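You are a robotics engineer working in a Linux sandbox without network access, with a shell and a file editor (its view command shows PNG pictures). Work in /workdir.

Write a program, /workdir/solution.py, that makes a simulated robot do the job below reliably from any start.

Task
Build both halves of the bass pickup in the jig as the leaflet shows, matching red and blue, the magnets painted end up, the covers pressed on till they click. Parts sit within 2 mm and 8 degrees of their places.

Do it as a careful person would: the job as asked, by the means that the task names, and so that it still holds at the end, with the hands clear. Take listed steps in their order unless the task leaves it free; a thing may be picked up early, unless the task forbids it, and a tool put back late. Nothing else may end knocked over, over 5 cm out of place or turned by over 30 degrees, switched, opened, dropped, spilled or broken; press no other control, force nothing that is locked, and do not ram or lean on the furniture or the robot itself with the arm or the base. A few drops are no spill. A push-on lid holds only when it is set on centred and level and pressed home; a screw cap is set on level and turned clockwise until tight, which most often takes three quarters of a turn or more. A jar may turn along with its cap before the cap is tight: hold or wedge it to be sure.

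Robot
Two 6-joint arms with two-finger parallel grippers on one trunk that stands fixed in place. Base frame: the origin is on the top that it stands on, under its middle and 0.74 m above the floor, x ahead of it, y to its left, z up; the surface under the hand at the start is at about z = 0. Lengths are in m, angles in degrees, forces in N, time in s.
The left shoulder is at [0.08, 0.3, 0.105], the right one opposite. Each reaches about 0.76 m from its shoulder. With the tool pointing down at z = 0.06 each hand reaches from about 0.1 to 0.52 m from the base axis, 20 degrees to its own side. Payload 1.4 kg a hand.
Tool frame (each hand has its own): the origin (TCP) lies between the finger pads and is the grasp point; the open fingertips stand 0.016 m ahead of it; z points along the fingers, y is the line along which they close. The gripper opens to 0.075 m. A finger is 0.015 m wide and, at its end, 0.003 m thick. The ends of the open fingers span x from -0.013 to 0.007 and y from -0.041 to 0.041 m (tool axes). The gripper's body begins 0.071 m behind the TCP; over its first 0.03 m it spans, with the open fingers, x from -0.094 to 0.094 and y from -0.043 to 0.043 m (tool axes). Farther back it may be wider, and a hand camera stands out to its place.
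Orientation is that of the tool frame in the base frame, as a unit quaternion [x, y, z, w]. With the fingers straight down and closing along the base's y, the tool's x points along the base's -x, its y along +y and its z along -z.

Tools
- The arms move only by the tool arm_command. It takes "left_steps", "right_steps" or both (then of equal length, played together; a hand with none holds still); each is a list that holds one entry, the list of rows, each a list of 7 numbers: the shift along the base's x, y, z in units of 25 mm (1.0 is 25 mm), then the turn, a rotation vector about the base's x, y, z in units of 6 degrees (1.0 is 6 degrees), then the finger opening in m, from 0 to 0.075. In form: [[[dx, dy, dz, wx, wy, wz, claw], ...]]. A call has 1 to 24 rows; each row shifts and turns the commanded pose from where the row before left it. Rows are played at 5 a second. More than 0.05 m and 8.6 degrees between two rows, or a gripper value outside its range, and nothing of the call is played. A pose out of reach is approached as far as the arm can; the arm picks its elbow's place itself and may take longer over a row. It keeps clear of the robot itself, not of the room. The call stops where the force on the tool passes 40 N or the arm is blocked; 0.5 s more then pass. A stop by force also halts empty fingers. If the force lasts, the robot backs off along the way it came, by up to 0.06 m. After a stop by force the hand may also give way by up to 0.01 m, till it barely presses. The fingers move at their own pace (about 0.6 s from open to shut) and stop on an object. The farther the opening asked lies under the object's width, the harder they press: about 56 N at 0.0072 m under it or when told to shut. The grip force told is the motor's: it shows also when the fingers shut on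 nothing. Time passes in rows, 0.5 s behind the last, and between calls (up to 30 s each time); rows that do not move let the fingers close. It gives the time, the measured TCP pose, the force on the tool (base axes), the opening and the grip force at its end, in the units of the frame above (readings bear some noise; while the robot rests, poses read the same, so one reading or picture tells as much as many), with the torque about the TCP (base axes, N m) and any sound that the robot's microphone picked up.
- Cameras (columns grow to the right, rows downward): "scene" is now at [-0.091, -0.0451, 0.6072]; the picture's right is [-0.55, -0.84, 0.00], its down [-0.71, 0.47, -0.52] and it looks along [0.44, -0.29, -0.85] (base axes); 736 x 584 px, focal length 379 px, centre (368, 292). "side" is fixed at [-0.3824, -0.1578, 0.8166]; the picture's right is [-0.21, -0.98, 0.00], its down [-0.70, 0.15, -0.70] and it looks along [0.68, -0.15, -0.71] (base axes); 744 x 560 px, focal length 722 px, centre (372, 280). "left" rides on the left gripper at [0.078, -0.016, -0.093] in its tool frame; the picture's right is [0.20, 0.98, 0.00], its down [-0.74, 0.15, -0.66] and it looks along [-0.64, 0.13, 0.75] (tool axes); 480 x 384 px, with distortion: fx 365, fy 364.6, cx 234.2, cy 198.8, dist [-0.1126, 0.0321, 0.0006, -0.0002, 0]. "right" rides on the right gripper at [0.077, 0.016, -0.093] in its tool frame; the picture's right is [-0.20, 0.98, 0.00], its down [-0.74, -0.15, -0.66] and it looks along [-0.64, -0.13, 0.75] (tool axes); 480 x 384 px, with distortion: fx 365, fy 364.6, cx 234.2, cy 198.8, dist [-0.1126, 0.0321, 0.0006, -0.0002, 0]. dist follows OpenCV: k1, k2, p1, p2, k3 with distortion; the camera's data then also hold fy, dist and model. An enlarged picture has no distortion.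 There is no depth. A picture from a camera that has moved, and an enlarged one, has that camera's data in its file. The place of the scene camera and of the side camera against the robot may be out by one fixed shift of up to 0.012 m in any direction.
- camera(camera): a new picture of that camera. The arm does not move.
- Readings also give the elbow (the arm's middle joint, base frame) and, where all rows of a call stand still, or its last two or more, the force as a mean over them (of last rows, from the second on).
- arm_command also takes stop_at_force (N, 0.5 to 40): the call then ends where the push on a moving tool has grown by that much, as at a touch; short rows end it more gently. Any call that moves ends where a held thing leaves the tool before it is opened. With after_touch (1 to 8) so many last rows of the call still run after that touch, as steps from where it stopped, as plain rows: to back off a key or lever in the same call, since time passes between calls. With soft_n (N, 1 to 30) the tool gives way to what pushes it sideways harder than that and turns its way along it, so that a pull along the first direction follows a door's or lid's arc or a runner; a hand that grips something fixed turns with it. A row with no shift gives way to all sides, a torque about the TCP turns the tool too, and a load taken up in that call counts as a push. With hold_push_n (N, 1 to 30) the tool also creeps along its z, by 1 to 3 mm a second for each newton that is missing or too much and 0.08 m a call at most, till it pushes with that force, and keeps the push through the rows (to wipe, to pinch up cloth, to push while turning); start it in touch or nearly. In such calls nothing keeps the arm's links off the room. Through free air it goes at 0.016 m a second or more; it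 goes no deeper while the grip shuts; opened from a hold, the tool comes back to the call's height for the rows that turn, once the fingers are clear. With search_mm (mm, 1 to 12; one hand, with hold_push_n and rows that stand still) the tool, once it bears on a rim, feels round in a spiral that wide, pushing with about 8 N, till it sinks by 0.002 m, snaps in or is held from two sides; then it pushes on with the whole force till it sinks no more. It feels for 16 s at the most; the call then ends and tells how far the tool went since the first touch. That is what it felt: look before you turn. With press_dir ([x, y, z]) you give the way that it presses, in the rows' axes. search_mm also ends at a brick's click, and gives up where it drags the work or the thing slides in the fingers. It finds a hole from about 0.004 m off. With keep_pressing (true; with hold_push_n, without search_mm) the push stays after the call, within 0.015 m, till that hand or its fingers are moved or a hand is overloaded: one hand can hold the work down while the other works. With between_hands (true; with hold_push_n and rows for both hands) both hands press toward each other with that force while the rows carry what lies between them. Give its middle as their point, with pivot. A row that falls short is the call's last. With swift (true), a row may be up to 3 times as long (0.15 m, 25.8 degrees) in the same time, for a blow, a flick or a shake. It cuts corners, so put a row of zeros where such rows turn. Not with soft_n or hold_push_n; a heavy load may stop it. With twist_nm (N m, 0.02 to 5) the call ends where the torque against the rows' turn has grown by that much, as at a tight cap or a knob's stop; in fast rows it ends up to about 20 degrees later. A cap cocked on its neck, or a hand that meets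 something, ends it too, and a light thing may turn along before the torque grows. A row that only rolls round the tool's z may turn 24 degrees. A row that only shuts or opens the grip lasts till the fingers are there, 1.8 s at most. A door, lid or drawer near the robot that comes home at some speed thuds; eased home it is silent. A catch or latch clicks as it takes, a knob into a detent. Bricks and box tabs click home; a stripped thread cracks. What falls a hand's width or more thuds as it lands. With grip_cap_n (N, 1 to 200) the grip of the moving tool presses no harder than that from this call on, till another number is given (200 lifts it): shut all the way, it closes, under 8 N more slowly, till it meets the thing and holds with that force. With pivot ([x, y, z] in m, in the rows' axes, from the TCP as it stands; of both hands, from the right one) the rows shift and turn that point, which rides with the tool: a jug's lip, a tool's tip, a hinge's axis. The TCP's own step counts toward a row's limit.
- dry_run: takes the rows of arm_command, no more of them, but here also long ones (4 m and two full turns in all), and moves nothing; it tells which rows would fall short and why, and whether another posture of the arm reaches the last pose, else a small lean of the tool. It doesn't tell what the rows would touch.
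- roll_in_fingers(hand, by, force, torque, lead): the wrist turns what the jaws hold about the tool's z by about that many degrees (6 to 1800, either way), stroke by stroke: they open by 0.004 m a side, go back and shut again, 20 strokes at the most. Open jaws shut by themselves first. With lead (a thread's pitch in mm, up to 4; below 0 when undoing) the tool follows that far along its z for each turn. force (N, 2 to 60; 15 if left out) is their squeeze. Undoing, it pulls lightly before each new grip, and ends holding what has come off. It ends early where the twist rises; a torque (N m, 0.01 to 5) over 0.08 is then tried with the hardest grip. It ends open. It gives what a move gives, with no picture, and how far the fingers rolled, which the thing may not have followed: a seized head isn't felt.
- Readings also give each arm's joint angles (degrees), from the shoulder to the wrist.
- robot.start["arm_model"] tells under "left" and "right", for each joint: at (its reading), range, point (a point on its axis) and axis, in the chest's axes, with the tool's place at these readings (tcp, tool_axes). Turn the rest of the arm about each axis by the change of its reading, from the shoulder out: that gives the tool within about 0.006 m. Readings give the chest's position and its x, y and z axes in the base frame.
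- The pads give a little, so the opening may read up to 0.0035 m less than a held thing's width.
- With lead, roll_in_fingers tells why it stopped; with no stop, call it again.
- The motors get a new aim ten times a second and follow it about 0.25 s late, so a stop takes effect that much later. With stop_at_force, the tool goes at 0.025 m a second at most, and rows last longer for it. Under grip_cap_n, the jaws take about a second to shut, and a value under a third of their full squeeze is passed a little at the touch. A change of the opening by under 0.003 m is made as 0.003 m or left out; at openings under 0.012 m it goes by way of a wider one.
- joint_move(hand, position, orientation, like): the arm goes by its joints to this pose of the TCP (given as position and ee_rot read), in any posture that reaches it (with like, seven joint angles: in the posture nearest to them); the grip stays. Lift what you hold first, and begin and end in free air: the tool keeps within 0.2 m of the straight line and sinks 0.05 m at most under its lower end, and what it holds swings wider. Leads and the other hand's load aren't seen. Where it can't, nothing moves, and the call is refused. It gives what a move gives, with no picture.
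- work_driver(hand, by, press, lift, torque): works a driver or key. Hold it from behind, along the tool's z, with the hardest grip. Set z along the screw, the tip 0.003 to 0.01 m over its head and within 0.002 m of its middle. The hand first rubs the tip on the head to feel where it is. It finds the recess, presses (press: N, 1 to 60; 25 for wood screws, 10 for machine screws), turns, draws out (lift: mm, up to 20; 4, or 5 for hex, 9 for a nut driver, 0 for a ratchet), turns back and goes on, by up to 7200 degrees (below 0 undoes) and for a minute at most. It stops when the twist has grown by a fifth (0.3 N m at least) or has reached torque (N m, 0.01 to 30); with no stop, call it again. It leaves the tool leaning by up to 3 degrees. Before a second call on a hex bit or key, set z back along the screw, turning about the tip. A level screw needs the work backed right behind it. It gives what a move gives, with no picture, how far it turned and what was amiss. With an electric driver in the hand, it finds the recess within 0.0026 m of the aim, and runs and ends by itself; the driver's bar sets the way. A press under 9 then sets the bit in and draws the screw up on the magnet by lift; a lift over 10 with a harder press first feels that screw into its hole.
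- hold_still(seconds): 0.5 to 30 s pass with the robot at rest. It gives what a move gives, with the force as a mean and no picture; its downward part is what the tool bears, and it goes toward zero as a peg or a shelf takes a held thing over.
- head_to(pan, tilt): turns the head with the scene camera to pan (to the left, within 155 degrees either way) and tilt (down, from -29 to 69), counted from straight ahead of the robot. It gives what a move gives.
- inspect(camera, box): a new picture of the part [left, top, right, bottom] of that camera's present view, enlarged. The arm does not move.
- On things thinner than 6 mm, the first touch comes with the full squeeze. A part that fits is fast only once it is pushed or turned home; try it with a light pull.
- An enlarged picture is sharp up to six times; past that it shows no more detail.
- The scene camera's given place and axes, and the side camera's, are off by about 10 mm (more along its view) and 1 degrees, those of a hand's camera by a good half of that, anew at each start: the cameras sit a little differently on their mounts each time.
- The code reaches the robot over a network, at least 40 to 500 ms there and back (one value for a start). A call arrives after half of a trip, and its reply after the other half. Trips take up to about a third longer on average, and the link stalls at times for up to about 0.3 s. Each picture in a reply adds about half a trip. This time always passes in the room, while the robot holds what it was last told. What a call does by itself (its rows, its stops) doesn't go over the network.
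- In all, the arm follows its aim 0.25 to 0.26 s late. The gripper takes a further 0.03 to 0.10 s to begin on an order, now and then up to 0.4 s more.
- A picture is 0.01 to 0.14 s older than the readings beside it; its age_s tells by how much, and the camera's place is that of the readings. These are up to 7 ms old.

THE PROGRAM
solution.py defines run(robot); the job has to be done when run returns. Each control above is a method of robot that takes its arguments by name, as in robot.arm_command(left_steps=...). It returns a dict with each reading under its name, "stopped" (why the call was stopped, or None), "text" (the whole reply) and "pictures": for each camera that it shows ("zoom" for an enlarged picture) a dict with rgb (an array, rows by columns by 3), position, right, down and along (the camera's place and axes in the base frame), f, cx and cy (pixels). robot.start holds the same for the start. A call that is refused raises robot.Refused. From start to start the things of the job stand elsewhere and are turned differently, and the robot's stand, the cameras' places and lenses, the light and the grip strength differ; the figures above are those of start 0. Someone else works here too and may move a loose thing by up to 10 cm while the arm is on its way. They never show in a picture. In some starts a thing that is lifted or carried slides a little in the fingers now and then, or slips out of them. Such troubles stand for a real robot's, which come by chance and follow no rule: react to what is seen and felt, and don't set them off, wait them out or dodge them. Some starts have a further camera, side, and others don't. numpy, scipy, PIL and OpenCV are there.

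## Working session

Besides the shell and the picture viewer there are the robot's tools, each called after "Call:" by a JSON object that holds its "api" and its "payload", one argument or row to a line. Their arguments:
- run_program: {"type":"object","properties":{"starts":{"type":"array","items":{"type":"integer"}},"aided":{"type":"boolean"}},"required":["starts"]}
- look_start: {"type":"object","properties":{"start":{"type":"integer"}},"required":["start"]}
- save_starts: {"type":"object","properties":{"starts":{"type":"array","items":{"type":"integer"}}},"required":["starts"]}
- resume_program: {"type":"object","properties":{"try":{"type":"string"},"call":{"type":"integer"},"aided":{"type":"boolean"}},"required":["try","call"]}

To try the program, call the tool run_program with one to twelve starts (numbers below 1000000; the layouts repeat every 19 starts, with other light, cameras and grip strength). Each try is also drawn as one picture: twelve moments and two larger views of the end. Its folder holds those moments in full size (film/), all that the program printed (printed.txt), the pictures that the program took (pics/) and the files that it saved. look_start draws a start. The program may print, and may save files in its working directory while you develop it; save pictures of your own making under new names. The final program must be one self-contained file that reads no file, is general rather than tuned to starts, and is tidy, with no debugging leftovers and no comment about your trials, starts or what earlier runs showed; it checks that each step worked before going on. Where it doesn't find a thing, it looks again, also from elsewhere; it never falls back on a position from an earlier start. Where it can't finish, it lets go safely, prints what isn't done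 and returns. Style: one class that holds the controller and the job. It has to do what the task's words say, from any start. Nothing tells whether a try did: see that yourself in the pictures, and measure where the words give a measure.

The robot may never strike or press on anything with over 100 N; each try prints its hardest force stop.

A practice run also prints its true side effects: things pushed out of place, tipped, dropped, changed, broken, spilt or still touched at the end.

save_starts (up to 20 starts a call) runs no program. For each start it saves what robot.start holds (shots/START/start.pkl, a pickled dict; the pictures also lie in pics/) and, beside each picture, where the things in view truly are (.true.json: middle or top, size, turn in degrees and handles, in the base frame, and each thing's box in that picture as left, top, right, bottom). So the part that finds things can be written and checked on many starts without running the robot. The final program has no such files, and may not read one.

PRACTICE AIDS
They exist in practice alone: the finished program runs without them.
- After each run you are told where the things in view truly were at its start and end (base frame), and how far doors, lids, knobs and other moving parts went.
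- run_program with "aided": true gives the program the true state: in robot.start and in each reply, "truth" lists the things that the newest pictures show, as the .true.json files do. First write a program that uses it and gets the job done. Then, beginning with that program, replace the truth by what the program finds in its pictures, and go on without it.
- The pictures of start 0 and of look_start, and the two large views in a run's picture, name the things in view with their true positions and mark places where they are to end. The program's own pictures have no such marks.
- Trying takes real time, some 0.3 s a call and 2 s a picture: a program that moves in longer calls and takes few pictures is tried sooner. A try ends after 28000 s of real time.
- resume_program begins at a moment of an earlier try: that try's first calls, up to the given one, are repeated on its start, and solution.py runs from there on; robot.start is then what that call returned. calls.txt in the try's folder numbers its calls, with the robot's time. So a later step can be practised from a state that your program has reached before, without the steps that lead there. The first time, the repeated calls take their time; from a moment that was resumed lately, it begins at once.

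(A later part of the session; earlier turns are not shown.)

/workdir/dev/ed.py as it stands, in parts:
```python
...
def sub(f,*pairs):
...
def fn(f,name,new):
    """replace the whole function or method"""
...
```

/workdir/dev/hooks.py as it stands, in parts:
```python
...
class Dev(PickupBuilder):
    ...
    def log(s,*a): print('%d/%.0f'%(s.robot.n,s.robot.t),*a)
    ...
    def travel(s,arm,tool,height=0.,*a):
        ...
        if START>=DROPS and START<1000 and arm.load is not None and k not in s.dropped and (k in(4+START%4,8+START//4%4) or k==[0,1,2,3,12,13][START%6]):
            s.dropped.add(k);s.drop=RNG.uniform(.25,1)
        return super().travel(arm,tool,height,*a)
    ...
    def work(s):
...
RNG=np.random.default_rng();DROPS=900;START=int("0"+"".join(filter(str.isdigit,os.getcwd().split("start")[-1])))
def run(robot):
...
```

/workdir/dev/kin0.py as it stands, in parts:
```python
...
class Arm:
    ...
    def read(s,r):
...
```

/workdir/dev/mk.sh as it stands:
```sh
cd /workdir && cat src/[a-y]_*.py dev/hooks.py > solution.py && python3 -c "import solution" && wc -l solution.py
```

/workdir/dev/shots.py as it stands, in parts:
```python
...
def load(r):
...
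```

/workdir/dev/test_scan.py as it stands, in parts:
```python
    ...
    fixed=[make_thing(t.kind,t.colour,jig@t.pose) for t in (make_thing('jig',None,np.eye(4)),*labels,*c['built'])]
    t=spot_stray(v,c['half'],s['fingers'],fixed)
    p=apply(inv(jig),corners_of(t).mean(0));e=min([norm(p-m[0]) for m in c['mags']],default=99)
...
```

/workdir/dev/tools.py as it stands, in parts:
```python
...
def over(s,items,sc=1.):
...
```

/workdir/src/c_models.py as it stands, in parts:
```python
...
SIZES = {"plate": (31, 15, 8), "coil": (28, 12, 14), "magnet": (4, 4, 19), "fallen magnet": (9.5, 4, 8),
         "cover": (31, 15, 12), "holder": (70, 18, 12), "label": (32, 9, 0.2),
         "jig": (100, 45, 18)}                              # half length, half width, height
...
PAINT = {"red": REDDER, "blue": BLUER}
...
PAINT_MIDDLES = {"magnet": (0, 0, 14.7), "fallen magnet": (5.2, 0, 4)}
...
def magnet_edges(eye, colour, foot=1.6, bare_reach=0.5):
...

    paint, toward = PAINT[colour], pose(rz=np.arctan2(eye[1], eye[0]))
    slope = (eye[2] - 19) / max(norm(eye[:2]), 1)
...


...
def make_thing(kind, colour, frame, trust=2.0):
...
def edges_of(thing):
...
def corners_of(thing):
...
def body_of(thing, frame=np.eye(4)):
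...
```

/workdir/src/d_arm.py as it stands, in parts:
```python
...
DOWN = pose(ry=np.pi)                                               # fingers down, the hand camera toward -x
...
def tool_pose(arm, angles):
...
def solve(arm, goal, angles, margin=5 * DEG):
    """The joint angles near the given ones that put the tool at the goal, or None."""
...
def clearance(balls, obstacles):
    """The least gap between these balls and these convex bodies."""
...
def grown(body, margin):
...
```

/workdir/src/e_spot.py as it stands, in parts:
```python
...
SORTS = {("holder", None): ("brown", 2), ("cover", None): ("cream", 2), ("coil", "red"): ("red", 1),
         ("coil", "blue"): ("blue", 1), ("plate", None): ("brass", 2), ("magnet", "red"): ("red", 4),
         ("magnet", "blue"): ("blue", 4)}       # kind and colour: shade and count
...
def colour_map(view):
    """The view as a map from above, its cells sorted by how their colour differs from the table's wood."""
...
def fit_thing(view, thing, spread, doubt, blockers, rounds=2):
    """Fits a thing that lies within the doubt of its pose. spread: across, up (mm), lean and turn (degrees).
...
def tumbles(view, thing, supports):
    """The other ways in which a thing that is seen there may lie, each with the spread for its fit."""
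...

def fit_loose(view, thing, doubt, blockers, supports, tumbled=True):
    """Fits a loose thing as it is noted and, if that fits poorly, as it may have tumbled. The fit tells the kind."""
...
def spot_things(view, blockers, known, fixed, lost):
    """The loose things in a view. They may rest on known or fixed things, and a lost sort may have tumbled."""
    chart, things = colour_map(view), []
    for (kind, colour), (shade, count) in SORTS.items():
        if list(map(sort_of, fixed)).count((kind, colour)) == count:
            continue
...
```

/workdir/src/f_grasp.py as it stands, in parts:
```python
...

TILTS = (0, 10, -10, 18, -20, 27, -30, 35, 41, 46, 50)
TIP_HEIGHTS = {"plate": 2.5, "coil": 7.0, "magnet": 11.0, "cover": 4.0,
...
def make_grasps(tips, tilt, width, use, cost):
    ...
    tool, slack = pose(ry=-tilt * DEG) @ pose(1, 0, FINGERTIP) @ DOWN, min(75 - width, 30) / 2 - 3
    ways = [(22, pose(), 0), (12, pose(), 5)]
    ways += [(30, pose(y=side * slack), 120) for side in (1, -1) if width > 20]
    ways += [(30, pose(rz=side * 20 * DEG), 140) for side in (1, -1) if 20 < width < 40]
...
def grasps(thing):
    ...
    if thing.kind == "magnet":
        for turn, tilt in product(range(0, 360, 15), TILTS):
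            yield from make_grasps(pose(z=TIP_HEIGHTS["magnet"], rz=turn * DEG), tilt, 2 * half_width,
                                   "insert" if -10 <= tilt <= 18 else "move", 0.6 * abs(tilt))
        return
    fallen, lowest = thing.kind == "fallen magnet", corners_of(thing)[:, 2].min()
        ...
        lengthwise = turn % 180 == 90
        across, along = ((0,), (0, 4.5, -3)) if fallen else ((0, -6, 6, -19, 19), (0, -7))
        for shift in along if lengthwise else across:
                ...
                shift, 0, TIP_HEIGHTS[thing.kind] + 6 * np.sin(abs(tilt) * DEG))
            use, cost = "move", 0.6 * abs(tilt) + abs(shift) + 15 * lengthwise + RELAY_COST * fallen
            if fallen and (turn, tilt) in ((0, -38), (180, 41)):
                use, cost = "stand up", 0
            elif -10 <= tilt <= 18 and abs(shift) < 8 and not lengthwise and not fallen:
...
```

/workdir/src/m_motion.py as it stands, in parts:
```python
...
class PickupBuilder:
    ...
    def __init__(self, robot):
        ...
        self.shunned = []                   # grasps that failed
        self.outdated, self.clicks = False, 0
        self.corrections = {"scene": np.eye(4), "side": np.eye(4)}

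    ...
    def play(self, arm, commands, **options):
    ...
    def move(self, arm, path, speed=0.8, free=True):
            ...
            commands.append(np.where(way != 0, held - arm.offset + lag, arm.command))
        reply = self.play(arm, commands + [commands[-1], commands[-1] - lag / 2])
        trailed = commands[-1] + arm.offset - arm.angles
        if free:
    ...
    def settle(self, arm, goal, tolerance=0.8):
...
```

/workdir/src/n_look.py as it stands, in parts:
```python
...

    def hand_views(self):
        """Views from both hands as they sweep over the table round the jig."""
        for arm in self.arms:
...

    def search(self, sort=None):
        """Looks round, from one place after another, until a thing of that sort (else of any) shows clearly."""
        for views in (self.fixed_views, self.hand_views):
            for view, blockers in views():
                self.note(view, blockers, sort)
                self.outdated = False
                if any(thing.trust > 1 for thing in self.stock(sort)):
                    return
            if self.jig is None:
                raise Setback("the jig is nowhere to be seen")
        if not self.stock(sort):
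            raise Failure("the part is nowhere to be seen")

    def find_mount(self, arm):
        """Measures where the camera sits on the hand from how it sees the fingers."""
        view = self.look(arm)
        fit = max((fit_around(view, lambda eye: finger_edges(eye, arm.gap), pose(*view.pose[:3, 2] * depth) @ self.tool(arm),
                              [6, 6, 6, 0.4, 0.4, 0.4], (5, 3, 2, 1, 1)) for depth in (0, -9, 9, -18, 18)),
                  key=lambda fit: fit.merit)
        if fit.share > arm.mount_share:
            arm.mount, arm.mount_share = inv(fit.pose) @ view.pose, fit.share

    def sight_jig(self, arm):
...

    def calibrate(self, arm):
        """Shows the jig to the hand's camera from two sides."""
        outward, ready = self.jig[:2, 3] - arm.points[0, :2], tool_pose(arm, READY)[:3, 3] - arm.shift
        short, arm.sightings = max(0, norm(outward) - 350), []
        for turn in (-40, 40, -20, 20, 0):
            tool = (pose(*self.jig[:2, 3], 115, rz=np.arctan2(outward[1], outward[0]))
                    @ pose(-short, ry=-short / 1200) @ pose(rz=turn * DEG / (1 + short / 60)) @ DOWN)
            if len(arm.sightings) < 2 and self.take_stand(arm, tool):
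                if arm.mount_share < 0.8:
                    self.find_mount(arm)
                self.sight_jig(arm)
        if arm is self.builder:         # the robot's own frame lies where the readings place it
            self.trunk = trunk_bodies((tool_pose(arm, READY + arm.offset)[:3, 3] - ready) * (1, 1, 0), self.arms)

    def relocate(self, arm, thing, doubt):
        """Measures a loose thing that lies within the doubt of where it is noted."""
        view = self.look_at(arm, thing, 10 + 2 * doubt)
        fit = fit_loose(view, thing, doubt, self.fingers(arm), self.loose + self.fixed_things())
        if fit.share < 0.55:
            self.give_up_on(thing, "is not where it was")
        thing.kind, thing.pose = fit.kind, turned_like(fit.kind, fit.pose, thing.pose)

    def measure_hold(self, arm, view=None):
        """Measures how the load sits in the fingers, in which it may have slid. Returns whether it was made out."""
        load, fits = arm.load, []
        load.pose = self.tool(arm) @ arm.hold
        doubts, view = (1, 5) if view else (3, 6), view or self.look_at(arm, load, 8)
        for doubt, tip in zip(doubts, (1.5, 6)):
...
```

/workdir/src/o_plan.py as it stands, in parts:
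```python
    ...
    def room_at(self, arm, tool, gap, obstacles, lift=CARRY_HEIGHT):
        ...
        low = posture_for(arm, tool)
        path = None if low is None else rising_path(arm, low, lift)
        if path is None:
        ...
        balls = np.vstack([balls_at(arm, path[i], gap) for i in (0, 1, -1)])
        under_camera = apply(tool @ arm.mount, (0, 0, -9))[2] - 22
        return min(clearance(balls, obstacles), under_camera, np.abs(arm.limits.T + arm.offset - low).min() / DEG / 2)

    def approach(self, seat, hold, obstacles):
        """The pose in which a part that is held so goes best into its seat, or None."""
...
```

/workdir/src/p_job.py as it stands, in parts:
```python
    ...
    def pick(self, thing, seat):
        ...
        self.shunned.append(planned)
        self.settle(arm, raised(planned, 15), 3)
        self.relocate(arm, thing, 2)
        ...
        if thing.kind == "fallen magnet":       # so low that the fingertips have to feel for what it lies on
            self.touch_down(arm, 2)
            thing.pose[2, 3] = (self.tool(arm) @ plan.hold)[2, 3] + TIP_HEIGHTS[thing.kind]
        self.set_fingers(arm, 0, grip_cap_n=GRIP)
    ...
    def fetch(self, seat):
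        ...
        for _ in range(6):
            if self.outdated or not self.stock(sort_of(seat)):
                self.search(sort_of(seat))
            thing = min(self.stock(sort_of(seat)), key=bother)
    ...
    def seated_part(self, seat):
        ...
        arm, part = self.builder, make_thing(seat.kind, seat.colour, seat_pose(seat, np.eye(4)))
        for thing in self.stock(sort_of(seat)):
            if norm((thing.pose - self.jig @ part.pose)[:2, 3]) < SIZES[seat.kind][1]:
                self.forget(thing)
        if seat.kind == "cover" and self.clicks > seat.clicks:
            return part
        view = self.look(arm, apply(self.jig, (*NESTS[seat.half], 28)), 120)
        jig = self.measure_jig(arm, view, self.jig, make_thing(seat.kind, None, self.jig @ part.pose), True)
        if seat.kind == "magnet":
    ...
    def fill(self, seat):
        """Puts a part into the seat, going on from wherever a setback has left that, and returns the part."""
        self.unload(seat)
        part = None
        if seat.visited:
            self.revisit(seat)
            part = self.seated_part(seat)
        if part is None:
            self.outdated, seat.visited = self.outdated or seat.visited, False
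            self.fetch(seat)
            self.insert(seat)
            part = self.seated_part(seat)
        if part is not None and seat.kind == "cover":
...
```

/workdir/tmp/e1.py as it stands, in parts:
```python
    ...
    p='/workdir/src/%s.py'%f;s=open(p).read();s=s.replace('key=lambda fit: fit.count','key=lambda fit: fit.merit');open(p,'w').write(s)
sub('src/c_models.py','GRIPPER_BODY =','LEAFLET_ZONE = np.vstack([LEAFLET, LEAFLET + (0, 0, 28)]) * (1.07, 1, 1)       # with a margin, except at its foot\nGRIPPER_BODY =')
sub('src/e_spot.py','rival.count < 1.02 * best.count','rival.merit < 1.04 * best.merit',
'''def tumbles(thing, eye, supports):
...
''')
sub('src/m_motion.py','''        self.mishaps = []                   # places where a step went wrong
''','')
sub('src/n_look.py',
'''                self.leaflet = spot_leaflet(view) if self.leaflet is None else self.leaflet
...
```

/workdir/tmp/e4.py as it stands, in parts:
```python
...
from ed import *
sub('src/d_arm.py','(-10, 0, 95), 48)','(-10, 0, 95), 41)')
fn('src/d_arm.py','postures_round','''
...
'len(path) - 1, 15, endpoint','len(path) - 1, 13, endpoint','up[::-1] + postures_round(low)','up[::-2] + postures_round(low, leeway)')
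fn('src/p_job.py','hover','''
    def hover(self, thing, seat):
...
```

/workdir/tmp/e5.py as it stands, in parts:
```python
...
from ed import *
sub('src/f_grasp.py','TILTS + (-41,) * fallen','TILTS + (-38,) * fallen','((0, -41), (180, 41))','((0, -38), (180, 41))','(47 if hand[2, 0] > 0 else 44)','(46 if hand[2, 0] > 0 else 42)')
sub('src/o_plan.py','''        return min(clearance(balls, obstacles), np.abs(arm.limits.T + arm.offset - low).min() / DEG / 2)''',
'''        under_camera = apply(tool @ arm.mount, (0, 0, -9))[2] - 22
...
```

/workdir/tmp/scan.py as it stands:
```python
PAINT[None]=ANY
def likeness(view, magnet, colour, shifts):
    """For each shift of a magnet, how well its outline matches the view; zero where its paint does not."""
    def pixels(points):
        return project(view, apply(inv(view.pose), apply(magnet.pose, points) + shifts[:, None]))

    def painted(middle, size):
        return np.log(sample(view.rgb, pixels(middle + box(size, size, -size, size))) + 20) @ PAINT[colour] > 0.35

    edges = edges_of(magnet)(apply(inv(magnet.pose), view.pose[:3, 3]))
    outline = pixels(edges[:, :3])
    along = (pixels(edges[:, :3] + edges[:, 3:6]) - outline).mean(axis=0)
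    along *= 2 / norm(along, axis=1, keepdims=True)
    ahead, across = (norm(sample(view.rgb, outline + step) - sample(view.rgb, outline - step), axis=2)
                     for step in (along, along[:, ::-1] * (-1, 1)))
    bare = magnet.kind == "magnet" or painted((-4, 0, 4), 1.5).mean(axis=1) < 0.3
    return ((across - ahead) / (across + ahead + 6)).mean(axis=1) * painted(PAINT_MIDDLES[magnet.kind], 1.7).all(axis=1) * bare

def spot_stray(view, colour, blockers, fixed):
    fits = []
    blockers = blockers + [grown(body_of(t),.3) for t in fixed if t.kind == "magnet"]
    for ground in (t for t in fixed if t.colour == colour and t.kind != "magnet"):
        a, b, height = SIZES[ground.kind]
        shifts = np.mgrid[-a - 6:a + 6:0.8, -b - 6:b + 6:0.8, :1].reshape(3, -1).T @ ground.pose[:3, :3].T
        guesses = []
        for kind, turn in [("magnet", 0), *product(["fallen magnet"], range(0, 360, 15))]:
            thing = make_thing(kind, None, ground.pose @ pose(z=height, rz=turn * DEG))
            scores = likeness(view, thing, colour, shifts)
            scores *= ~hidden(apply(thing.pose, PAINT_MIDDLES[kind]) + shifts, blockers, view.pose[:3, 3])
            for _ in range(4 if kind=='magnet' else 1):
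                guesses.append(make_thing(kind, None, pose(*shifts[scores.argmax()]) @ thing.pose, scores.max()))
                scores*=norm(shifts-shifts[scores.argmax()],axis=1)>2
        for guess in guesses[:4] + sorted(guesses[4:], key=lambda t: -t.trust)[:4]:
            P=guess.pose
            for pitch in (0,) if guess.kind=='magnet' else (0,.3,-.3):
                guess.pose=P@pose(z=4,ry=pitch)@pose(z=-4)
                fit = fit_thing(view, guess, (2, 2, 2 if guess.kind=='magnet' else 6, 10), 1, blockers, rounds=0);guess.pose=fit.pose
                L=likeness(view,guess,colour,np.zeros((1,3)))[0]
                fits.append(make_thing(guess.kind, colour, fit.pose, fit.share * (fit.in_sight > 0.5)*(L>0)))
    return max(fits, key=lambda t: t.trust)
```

View /workdir/tmp/a.png

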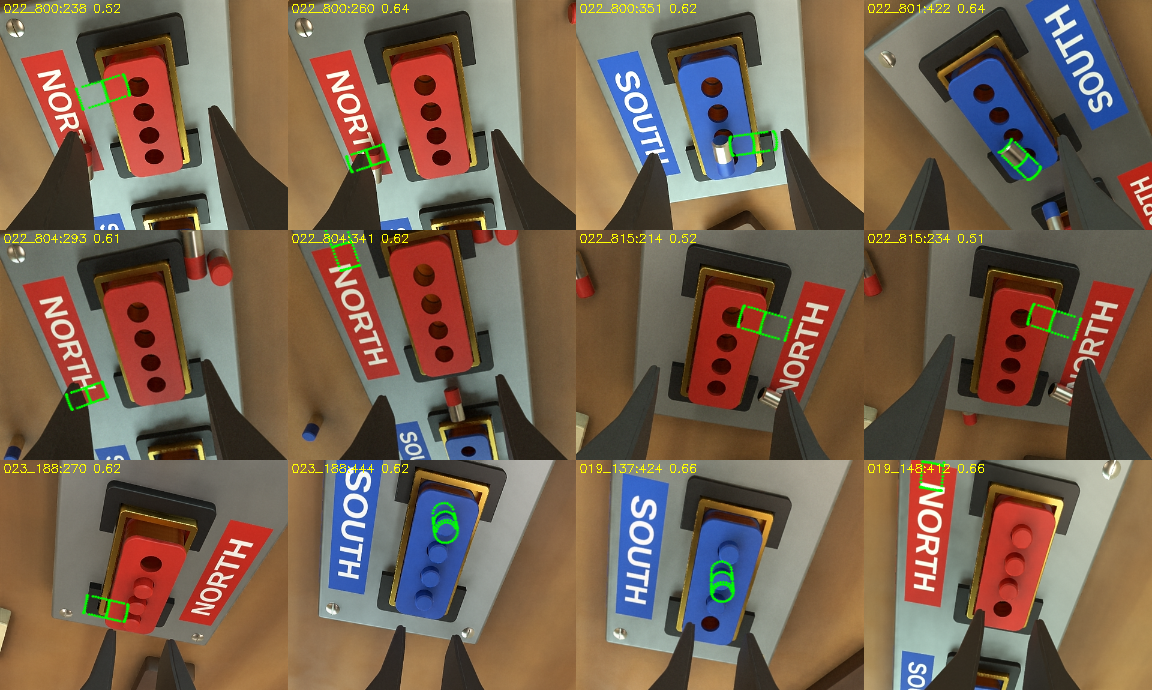

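```bash
cd /workdir && cp -r src src_023 && rm tmp/scan.py && python3 - <<'E'
import sys;sys.path.insert(0,'dev')
from ed import *
sub('src/c_models.py','''    paint, toward = PAINT[colour], pose(''','''    paint, toward = PAINT.get(colour, ANY), pose(''')
fn('src/d_arm.py','rising_path','''
def withdrawn(tool, height):
    """The tool lifted by that height. One that leans also draws back, the more so once it is over the parts."""
    return pose(*-(0.3 * height + 2 * max(0, height - 15)) * norm(tool[:2, 2]) * tool[:2, 2], height) @ tool


def rising_path(arm, angles, height):
    """Postures that withdraw the tool by that height, or None."""
    tool, path = tool_pose(arm, angles), [angles]
    for step in np.linspace(0, height, 5)[1:]:
        path.append(solve(arm, withdrawn(tool, step), path[-1], margin=3 * DEG))
        if path[-1] is None:
            return None
    return path
''')
sub('src/m_motion.py','''        reply = self.play(arm, commands + [commands[-1], commands[-1] - lag / 2])
''','''        rests = 1 if path[-1, 2] > 32 * DEG else 6      # an outstretched arm comes to rest late
        reply = self.play(arm, commands + [commands[-1]] + [commands[-1] - lag / 2] * rests)
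''')
sub('src/o_plan.py','''        under_camera = apply(tool @ arm.mount, (0, 0, -9))[2] - 22
        return min(clearance(balls, obstacles), under_camera, np.abs(arm.limits.T + arm.offset - low).min() / DEG / 2)
''','''        under_camera = apply(tool @ arm.mount, (0, 0, -9))[2] - 22
        in_joints = min(np.abs(arm.limits.T + arm.offset - low).min(), low[2] - 20 * DEG) / DEG / 2
        return min(clearance(balls, obstacles), under_camera, in_joints)
''')
sub('src/f_grasp.py','35, 41, 46, 50)','35, 41, 44, 47, 50)','(0, -6, 6, -19, 19)','(0, -6, 6, -18, 18, -24)',
'''        for turn, tilt in product(range(0, 360, 15), TILTS):
            yield from make_grasps(pose(z=TIP_HEIGHTS["magnet"], rz=turn * DEG), tilt, 2 * half_width,
                                   "insert" if -10 <= tilt <= 18 else "move", 0.6 * abs(tilt))
''','''        for turn, (tilt, shift) in product(range(0, 360, 15), [*product(TILTS, [0]), *product((0, 10), (3.2, -3.2))]):
            yield from make_grasps(pose(rz=turn * DEG) @ pose(shift, 0, TIP_HEIGHTS["magnet"]), tilt, 2 * half_width,
                                   "insert" if -10 <= tilt <= 18 else "move", 0.6 * abs(tilt) + 10 * abs(shift))
''')
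fn('src/e_spot.py','fit_loose','''
def likeness(view, magnet, colour, shifts):
    """For each shift of a magnet, how well its outline matches the view; zero where its paint does not."""
    def pixels(points):
        return project(view, apply(inv(view.pose), apply(magnet.pose, points) + shifts[:, None]))

    def painted(middle, size):
        return np.log(sample(view.rgb, pixels(middle + box(size, size, -size, size))) + 20) @ PAINT[colour] > 0.35

    edges = edges_of(magnet)(apply(inv(magnet.pose), view.pose[:3, 3]))
    outline = pixels(edges[:, :3])
    along = (pixels(edges[:, :3] + edges[:, 3:6]) - outline).mean(axis=0)
    along *= 2 / norm(along, axis=1, keepdims=True)
    ahead, across = (norm(sample(view.rgb, outline + step) - sample(view.rgb, outline - step), axis=2)
                     for step in (along, along[:, ::-1] * (-1, 1)))
    bare = magnet.kind == "magnet" or painted((-4, 0, 4), 1.5).mean(axis=1) < 0.3
    return np.mean((across - ahead) / (across + ahead + 6), axis=1) * bare * painted(PAINT_MIDDLES[magnet.kind], 1.7).all(1)


def fit_stray(view, ground, blockers):
    """The best fit of a magnet that has dropped on a coil or label of its own colour, where only its outline shows."""
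    a, b, height = np.add(SIZES[ground.kind], np.multiply((8, 8, 0), ground.kind == "label"))
    shifts = np.mgrid[-a:a:0.8, -b:b:0.8, :1].reshape(3, -1).T @ ground.pose[:3, :3].T
    fits = []
    for kind, turns, pitches in (("magnet", [0], [0]), ("fallen magnet", range(0, 360, 15), [0, 0.3, -0.3])):
        magnets = [make_thing(kind, None, ground.pose @ pose(z=height, rz=turn * DEG)) for turn in turns]
        scores = np.array([likeness(view, magnet, ground.colour, shifts) for magnet in magnets])
        scores *= ~hidden(corners_of(magnets[0]).mean(axis=0) + shifts, blockers, view.pose[:3, 3])
        for _ in range(4):
            turn, place = np.unravel_index(scores.argmax(), scores.shape)
            scores[turn] *= norm(shifts - shifts[place], axis=1) > 3
            for pitch in pitches:
                guess = pose(*shifts[place]) @ magnets[turn].pose @ pose(z=4, ry=pitch) @ pose(z=-4)
                fit = fit_thing(view, make_thing(kind, None, guess), (2, 2, 2 * len(pitches), 10), 1, blockers, rounds=0)
                alike = likeness(view, make_thing(kind, None, fit.pose), ground.colour, np.zeros((1, 3)))[0] > 0
                fit.kind, fit.share = kind, fit.share * np.sqrt(fit.in_sight) * alike
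                fits.append(fit)
    return max(fits, key=lambda fit: fit.share)


def spot_strays(view, colour, blockers, things):
    """Fits of the magnets that a close view shows on the coils and labels of their colour among these things."""
    seated = [grown(body_of(thing), 0.5) for thing in things if thing.kind == "magnet"]
    grounds = [thing for thing in things if thing.colour == colour and thing.kind in ("coil", "label")]
    middles = [apply(inv(view.pose), ground.pose[:3, 3]) for ground in grounds]
    fits = [fit_stray(view, ground, blockers + seated) for ground, middle in zip(grounds, middles)
            if 0 < 3 * middle[2] < view.focal[0] and in_picture(view, project(view, middle), -100)]
    return [fit for fit in fits if fit.share > 0.62]


def fit_loose(view, thing, doubt, blockers, supports, tumbled=True):
    """Fits a loose thing as it is noted and, if that fits poorly, as it may have tumbled. The fit tells the kind.

    An outstretched hand may also be some millimetres higher or lower than it reads.
    """
    kind, spread = thing.kind, (2 * doubt, 2, 1.5, 8)
    fit = fit_thing(view, thing, spread, doubt, blockers)
    if lean(view.pose @ DOWN) > 70 * DEG:
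        fit = max(fit, *(fit_thing(view, make_thing(kind, thing.colour, raised(thing.pose, rise)), spread, doubt, blockers)
                         for rise in (-7, -3.5, 3.5, 7)), key=lambda fit: fit.merit)
    if tumbled and fit.share < 0.75 and fit.in_sight > 0.4:
        rivals = [(fit_thing(view, rival, spread, 3, blockers, rounds=0), rival, spread)
                  for rival, spread in tumbles(view, make_thing(kind, thing.colour, fit.pose), supports)]
        for rough, rival, spread in sorted(rivals, key=lambda entry: entry[0].share)[-1:]:
            rival.pose = rough.pose
            fine = fit_thing(view, rival, spread, 1, blockers)
            if fine.share > max(0.65, fit.share + 0.12):
                fit, kind = fine, rival.kind
    fit.kind, fit.pose = kind, fit.pose if lean(fit.pose) > (8 if "magnet" in kind else 4) * DEG else levelled(fit.pose)
    return fit
''')
E
grep -n -A8 'def levelled\|def lean\|def apart' src/a_geometry.py
```

```text
56:def levelled(frame, height=None):
57-    return pose(*frame[:2, 3], frame[2, 3] if height is None else height, rz=heading(frame))
58-
59-
60:def lean(frame):
61-    """Angle between the frame's z and the vertical."""
62-    return np.arccos(np.clip(frame[2, 2], -1, 1))
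63-
64-
65:def apart(frame, other):
66-    """How far two poses lie apart, their turn counted in."""
67-    return norm(coordinates(inv(frame) @ other) * LEVER)
68-
69-
70-def at_height(eye, point, height):
71-    """The point at that height on the same line of sight."""
72-    return eye + (point - eye) * (eye[2] - height) / (eye[2] - point[..., 2:])
73-
```

```bash
cd /workdir && python3 - <<'E'
import sys;sys.path.insert(0,'dev')
from ed import *
sub('src/e_spot.py','''    along *= 2 / norm(along, axis=1, keepdims=True)
''','''    along *= 0.5 * norm(along, axis=1).max() / norm(along, axis=1, keepdims=True)
''','''    chart, things = colour_map(view), []
    for (kind, colour), (shade, count) in SORTS.items():
''','''    strays = spot_strays(view, lost[1], blockers, fixed) if lost and lost[0] == "magnet" else ()
    chart, things = colour_map(view), [make_thing(fit.kind, lost[1], fit.pose, fit.share + 0.8) for fit in strays]
    for (kind, colour), (shade, count) in SORTS.items():
''')
fn('src/n_look.py','search','''
    def search(self, sort=None):
        """Looks round, from one place after another, until a thing of that sort (else of any) shows clearly."""
        def clear_ones():
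            return sum(thing.trust > 1 for thing in self.stock(sort))

        if sort is not None:            # a part that has dropped on the jig is in the way, so it is sought first
            before = clear_ones()
            for view, blockers in self.jig_views():
                self.note(view, blockers, sort)
            if clear_ones() > before:
                return
        for views in (self.fixed_views, self.hand_views):
            for view, blockers in views():
                self.note(view, blockers, sort)
                if clear_ones():
                    return
            if self.jig is None:
                raise Setback("the jig is nowhere to be seen")
        if not self.stock(sort):
            raise Failure("the part is nowhere to be seen")
''')
sub('src/n_look.py','''    def hand_views(self):
''','''    def jig_stands(self, arm):
        """Takes the hand over the jig, turned to one side after another, and yields at each."""
        outward = self.jig[:2, 3] - arm.points[0, :2]
        short = max(0, norm(outward) - 350)
        for turn in (-40, 40, -20, 20, 0):
            tool = (pose(*self.jig[:2, 3], 115, rz=np.arctan2(outward[1], outward[0]))
                    @ pose(-short, ry=-short / 1200) @ pose(rz=turn * DEG / (1 + short / 60)) @ DOWN)
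            if self.take_stand(arm, tool):
                yield

    def jig_views(self):
        """Views from the builder's hand of the jig's surroundings and of its halves."""
        arm = self.builder
        self.engage(arm)
        for _ in islice(self.jig_stands(arm), 2):
            for middle in (None, *(apply(self.jig, (x, -10, 28)) for x, _ in NESTS.values())):
                yield self.look(arm, middle, 125), self.fingers(arm)

    def hand_views(self):
''')
fn('src/n_look.py','calibrate','''
    def calibrate(self, arm):
        """Shows the jig to the hand's camera from two sides."""
        ready, arm.sightings = tool_pose(arm, READY)[:3, 3] - arm.shift, []
        for _ in self.jig_stands(arm):
            if arm.mount_share < 0.8:
                self.find_mount(arm)
            self.sight_jig(arm)
            if len(arm.sightings) == 2:
                break
        if arm is self.builder:         # the robot's own frame lies where the readings place it
            self.trunk = trunk_bodies((tool_pose(arm, READY + arm.offset)[:3, 3] - ready) * (1, 1, 0), self.arms)
''')
fn('src/n_look.py','relocate','''
    def relocate(self, arm, thing, doubt):
        """Measures a loose thing that lies within the doubt of where it is noted."""
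        view, fixed = self.look_at(arm, thing, 10 + 2 * doubt), self.fixed_things()
        fit = fit_loose(view, thing, doubt, self.fingers(arm) + [grown(body_of(fixed[0]), -1)], self.loose + fixed)
        if "magnet" in thing.kind and thing.pose[2, 3] > JIG_TOP - 5 and fit.share < 0.8:
            strays = [stray for stray in spot_strays(view, thing.colour, self.fingers(arm), fixed)
                      if norm((stray.pose - thing.pose)[:3, 3]) < 15]
            fit = max(strays, key=lambda stray: stray.share, default=fit)
        if fit.share < 0.55:
            self.give_up_on(thing, "is not where it was")
        thing.kind, thing.pose = fit.kind, turned_like(fit.kind, fit.pose, thing.pose)
''')
E
python3 - <<'E'
import sys;sys.path.insert(0,'/workdir/dev')
from shots import load
for r in ('023_168','023_169','019_140'):
    S=load(r);print(r,[n for n,s in S.items() if 'sight_jig' in s['tag']])
E
```

```text
023_168 [24, 27]
023_169 [24, 27]
019_140 [24, 27]
```

```bash
cd /workdir && python3 - <<'E'
import sys;sys.path.insert(0,'dev')
from ed import *
sub('src/p_job.py','self.settle(arm, raised(planned, 15), 3)','self.settle(arm, withdrawn(planned, 15), 3)',
'''            self.touch_down(arm, 2)
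''','''            self.set_fingers(arm, plan.width + 8)
            self.touch_down(arm, 2)
''','''            if self.outdated or not self.stock(sort_of(seat)):
''','''            if not self.stock(sort_of(seat)):
''','''        for thing in self.stock(sort_of(seat)):
            if norm((thing.pose - self.jig @ part.pose)[:2, 3]) < SIZES[seat.kind][1]:
                self.forget(thing)
''','''        for thing in self.stock(sort_of(seat)):
            offset = (thing.pose - self.jig @ part.pose)[:3, 3]
            if seat.kind == "magnet" and offset[2] > 8 and norm(offset[:2]) < 22:       # it may hide the hole
                return None
            if norm(offset[:2]) < SIZES[seat.kind][1]:
                self.forget(thing)
''','''        self.unload(seat)
        part = None
        if seat.visited:
            self.revisit(seat)
            part = self.seated_part(seat)
        if part is None:
            self.outdated, seat.visited = self.outdated or seat.visited, False
''','''        self.unload(seat)
        sort, part = sort_of(seat), None
        if self.outdated:
            self.search(sort)
            self.outdated, self.dropped = False, sort
        if seat.visited or (seat.kind == "magnet" and self.dropped == sort and self.lacks(sort)):
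            self.revisit(seat)
            part, seat.visited = self.seated_part(seat), False
        if part is None:
''','''        if part is None:
            raise Setback(f"the {seat.kind} is not in its place")
''','''        if part is None:
            self.outdated = self.lacks(sort)
            raise Setback(f"the {seat.kind} is not in its place")
''')
sub('src/m_motion.py','''        self.outdated, self.clicks = False, 0
''','''        self.outdated = False               # a part has gone astray and is still to be sought
        self.dropped = None                 # the sort of part that last went astray
        self.clicks = 0
''')
sub('src/n_look.py','''    def search(self, sort=None):
''','''    def lacks(self, sort):
        """Whether a part of this sort is neither built in nor clearly seen."""
        return sum(sort_of(thing) == sort and thing.trust > 1.3 for thing in self.loose + self.built) < SORTS[sort][1]

    def search(self, sort=None):
''')
s=open('dev/test_scan.py').read()
i=s.index("    t=spot_stray(")
s=s[:i]+'''    T=spot_things(v,s['fingers'],[],fixed,('magnet',c['half']));hit=[]
    for t in T:
        p=apply(inv(jig),corners_of(t).mean(0));e=min([norm(p-m[0]) for m in c['mags']],default=99)
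        if e<5: hit.append('%s%.2f'%(t.kind[0],t.trust))
        elif abs(p[0])<100 and abs(p[1])<45 or 'magnet' not in t.kind:
            im=over(s,[t],.5);cv2.putText(im,'%s:%d %.2f %s'%(c['run'],s['n'],t.trust,t.kind),(3,12),0,.4,(0,255,255),1);ims.append(im)
    if c['mags']: print(c['run'][4:],s['n'],len(c['mags']),*hit,end='; ')
print(len(ims),(time.time()-t0)/len(C))
if ims: mont(ims[:20],'/workdir/tmp/a.png',5)
'''
open('dev/test_scan.py','w').write(s)
E
timeout 570 python3 dev/test_scan.py
```

```text
800 238 1; 800 260 1; 800 281 1 f1.44; 800 351 1; 800 373 1 f1.62; 800 427 1 f1.71; 801 336 1 f1.58; 801 360 2 f1.55; 801 402 1 f1.48; 801 422 1 f1.44; 801 444 2 m1.55; 803 177 1 f1.63; 803 204 1 f1.60; 803 230 1 f1.64; 803 253 2 f1.64; 804 381 1 m1.50; 804 406 1 m1.53; 804 426 1 m1.50; 805 174 1 m1.60; 805 195 1 m1.56; 805 216 1 m1.52; 805 236 2 f1.71; 805 389 1 f1.59; 815 214 1; 815 234 1; 816 251 1 f1.61; 816 274 1 f1.59; 816 298 1 f1.57; 816 319 1 f1.66; 816 366 2 f1.57 f1.67; 816 427 3 f1.59 f1.66; 7 3.7894174789819193
```

View /workdir/tmp/a.png

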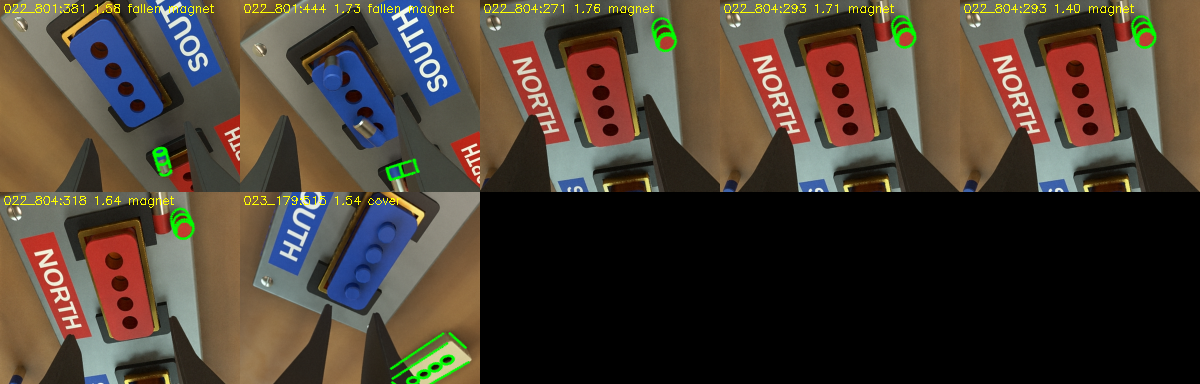

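```bash
cd /workdir && python3 - <<'E'
import sys;sys.path.insert(0,'dev')
from ed import *
sub('dev/hooks.py','s.drop=RNG.uniform(.25,1)','s.drop=RNG.uniform(.8 if 3<k<12 else .4,1)')
fn('dev/hooks.py','plans','');fn('dev/hooks.py','work','    def work(s): return s.run()')
E
sh dev/mk.sh && python3 dev/test_fallen2.py | tail -3; python3 dev/test_plan.py 2>&1 | tail -5
```

```text
1910 solution.py
017_917 140 ['fal 0.89 -171', 'fal 0.89 -171', 'fal 0.89 -171'] 1.3
017_99 467 ['fal 0.91  -12', 'fal 0.91  -12', 'fal 0.91  -12'] 1.1
018_931 906 ['fal 0.81    4', 'fal 0.81    4', 'fal 0.81    4'] 1.0
           ~~~~~^^^^^^^^^^^^^
  File "/workdir/tmp/all.py", line 455, in links
    for axis, point, angle in zip(arm.axes, arm.points, angles - arm.zero):
                                                        ~~~~~~~^~~~~~~~~~
TypeError: unsupported operand type(s) for -: 'NoneType' and 'float'
```

```bash
cd /workdir && cat > dev/test_plan.py <<'E'
exec(open('/workdir/dev/tools.py').read())
import time
st=pickle.load(open(sorted(glob.glob('/workdir/shots/*/start.pkl'))[0],'rb'))
s=PickupBuilder(SimpleNamespace(start=st));s.jig=pose(357.5,-165,rz=-45*DEG)@pose(y=-6.1);s.builder=arm=s.arms[1]
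for kind,P in (('plate',pose(728,-313,rz=-12*DEG)),('plate',pose(735,-313,rz=-12*DEG)),('plate',pose(752,-313,3,rz=-12*DEG)),('plate',pose(762,-313,3,rz=168*DEG)),('magnet',pose(720,-285)),('magnet',pose(740,-285)),('magnet',pose(446,-226)),('magnet',pose(444.5,-224.5))):
    t=make_thing(kind,'blue',P);seat=SimpleNamespace(kind=kind,base=None,offset=pose(48,6,20));t0=time.time()
    p=next(s.plans(t,seat,s.arms));T=t.pose@p.tool
    print(kind,P[:2,3],'tilt %.0f'%(lean(T@DOWN)/DEG),'tips',apply(p.tool,(1,0,16)),p.opening,p.direct,'room %.1f'%s.room_at(arm,T,p.opening,s.obstacles(arm)),(posture_for(arm,T)/DEG).round(),'%.1fs'%(time.time()-t0))
E
python3 dev/test_plan.py
```

```text
plate [ 728. -313.] tilt 47 tips [0.   0.   6.89] 52 False room 4.0 [ 1. 66. 36. 31. 99.  9.] 0.9s
plate [ 735. -313.] tilt 44 tips [-18.     0.     6.67] 52 False room 6.8 [ 1. 67. 34. 36. 99.  9.] 0.9s
plate [ 752. -313.] tilt 47 tips [-24.     0.     6.89] 52 False room 7.0 [  1.  67.  35.  32. 100.   9.] 0.7s
plate [ 762. -313.] tilt 50 tips [18.  -0.   7.1] 52 False room -0.2 [  1.  70.  30.  31. 100.   9.] 1.1s
magnet [ 720. -285.] tilt 47 tips [ 0.  0. 11.] 30 False room 8.1 [ 2. 61. 45. 26. 91.  1.] 1.9s
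magnet [ 740. -285.] tilt 50 tips [ 0.  0. 11.] 30 False room 0.7 [ 2. 66. 39. 25. 91.  1.] 1.8s
magnet [ 446. -226.] tilt 0 tips [ 2.26 -2.26 11.  ] 30 True room 2.5 [ 5. 36. 80. 64. 90. 50.] 1.3s
magnet [ 444.5 -224.5] tilt 0 tips [ 2.26 -2.26 11.  ] 30 True room 0.4 [ 6. 36. 80. 64. 90. 51.] 4.0s
```

```bash
cd /workdir && python3 - <<'E'
import sys;sys.path.insert(0,'dev')
from ed import *
sub('src/f_grasp.py','''    ways = [(22, pose(), 0), (12, pose(), 5)]
''','''    ways, cost = [(22, pose(), 0), (12, pose(), 5)], cost + 0.6 * abs(tilt) + 3 * max(0, tilt - 41)
''','0.6 * abs(tilt) + 10 * abs(shift))','10 * abs(shift))','"move", 0.6 * abs(tilt) + abs(shift) + 15','"move", abs(shift) + 15','"stand up", 0','"stand up", -25')
E
python3 dev/test_plan.py | cut -c1-80; sh dev/mk.sh
```

```text
plate [ 728. -313.] tilt 44 tips [-18.     0.     6.67] 52 False room 10.5 [ 1. 
plate [ 735. -313.] tilt 44 tips [-18.     0.     6.67] 52 False room 6.8 [ 1. 6
plate [ 752. -313.] tilt 47 tips [-24.     0.     6.89] 52 False room 7.0 [  1. 
plate [ 762. -313.] tilt 50 tips [18.  -0.   7.1] 52 False room -0.2 [  1.  70. 
magnet [ 720. -285.] tilt 44 tips [ 0.  0. 11.] 30 False room 6.3 [ 2. 67. 33. 3
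magnet [ 740. -285.] tilt 50 tips [ 0.  0. 11.] 30 False room 0.7 [ 2. 66. 39. 2
magnet [ 446. -226.] tilt 0 tips [ 2.26 -2.26 11.  ] 30 True room 2.5 [ 5. 36. 8
magnet [ 444.5 -224.5] tilt 0 tips [ 2.26 -2.26 11.  ] 30 True room 0.4 [ 6. 36.
1910 solution.py
```

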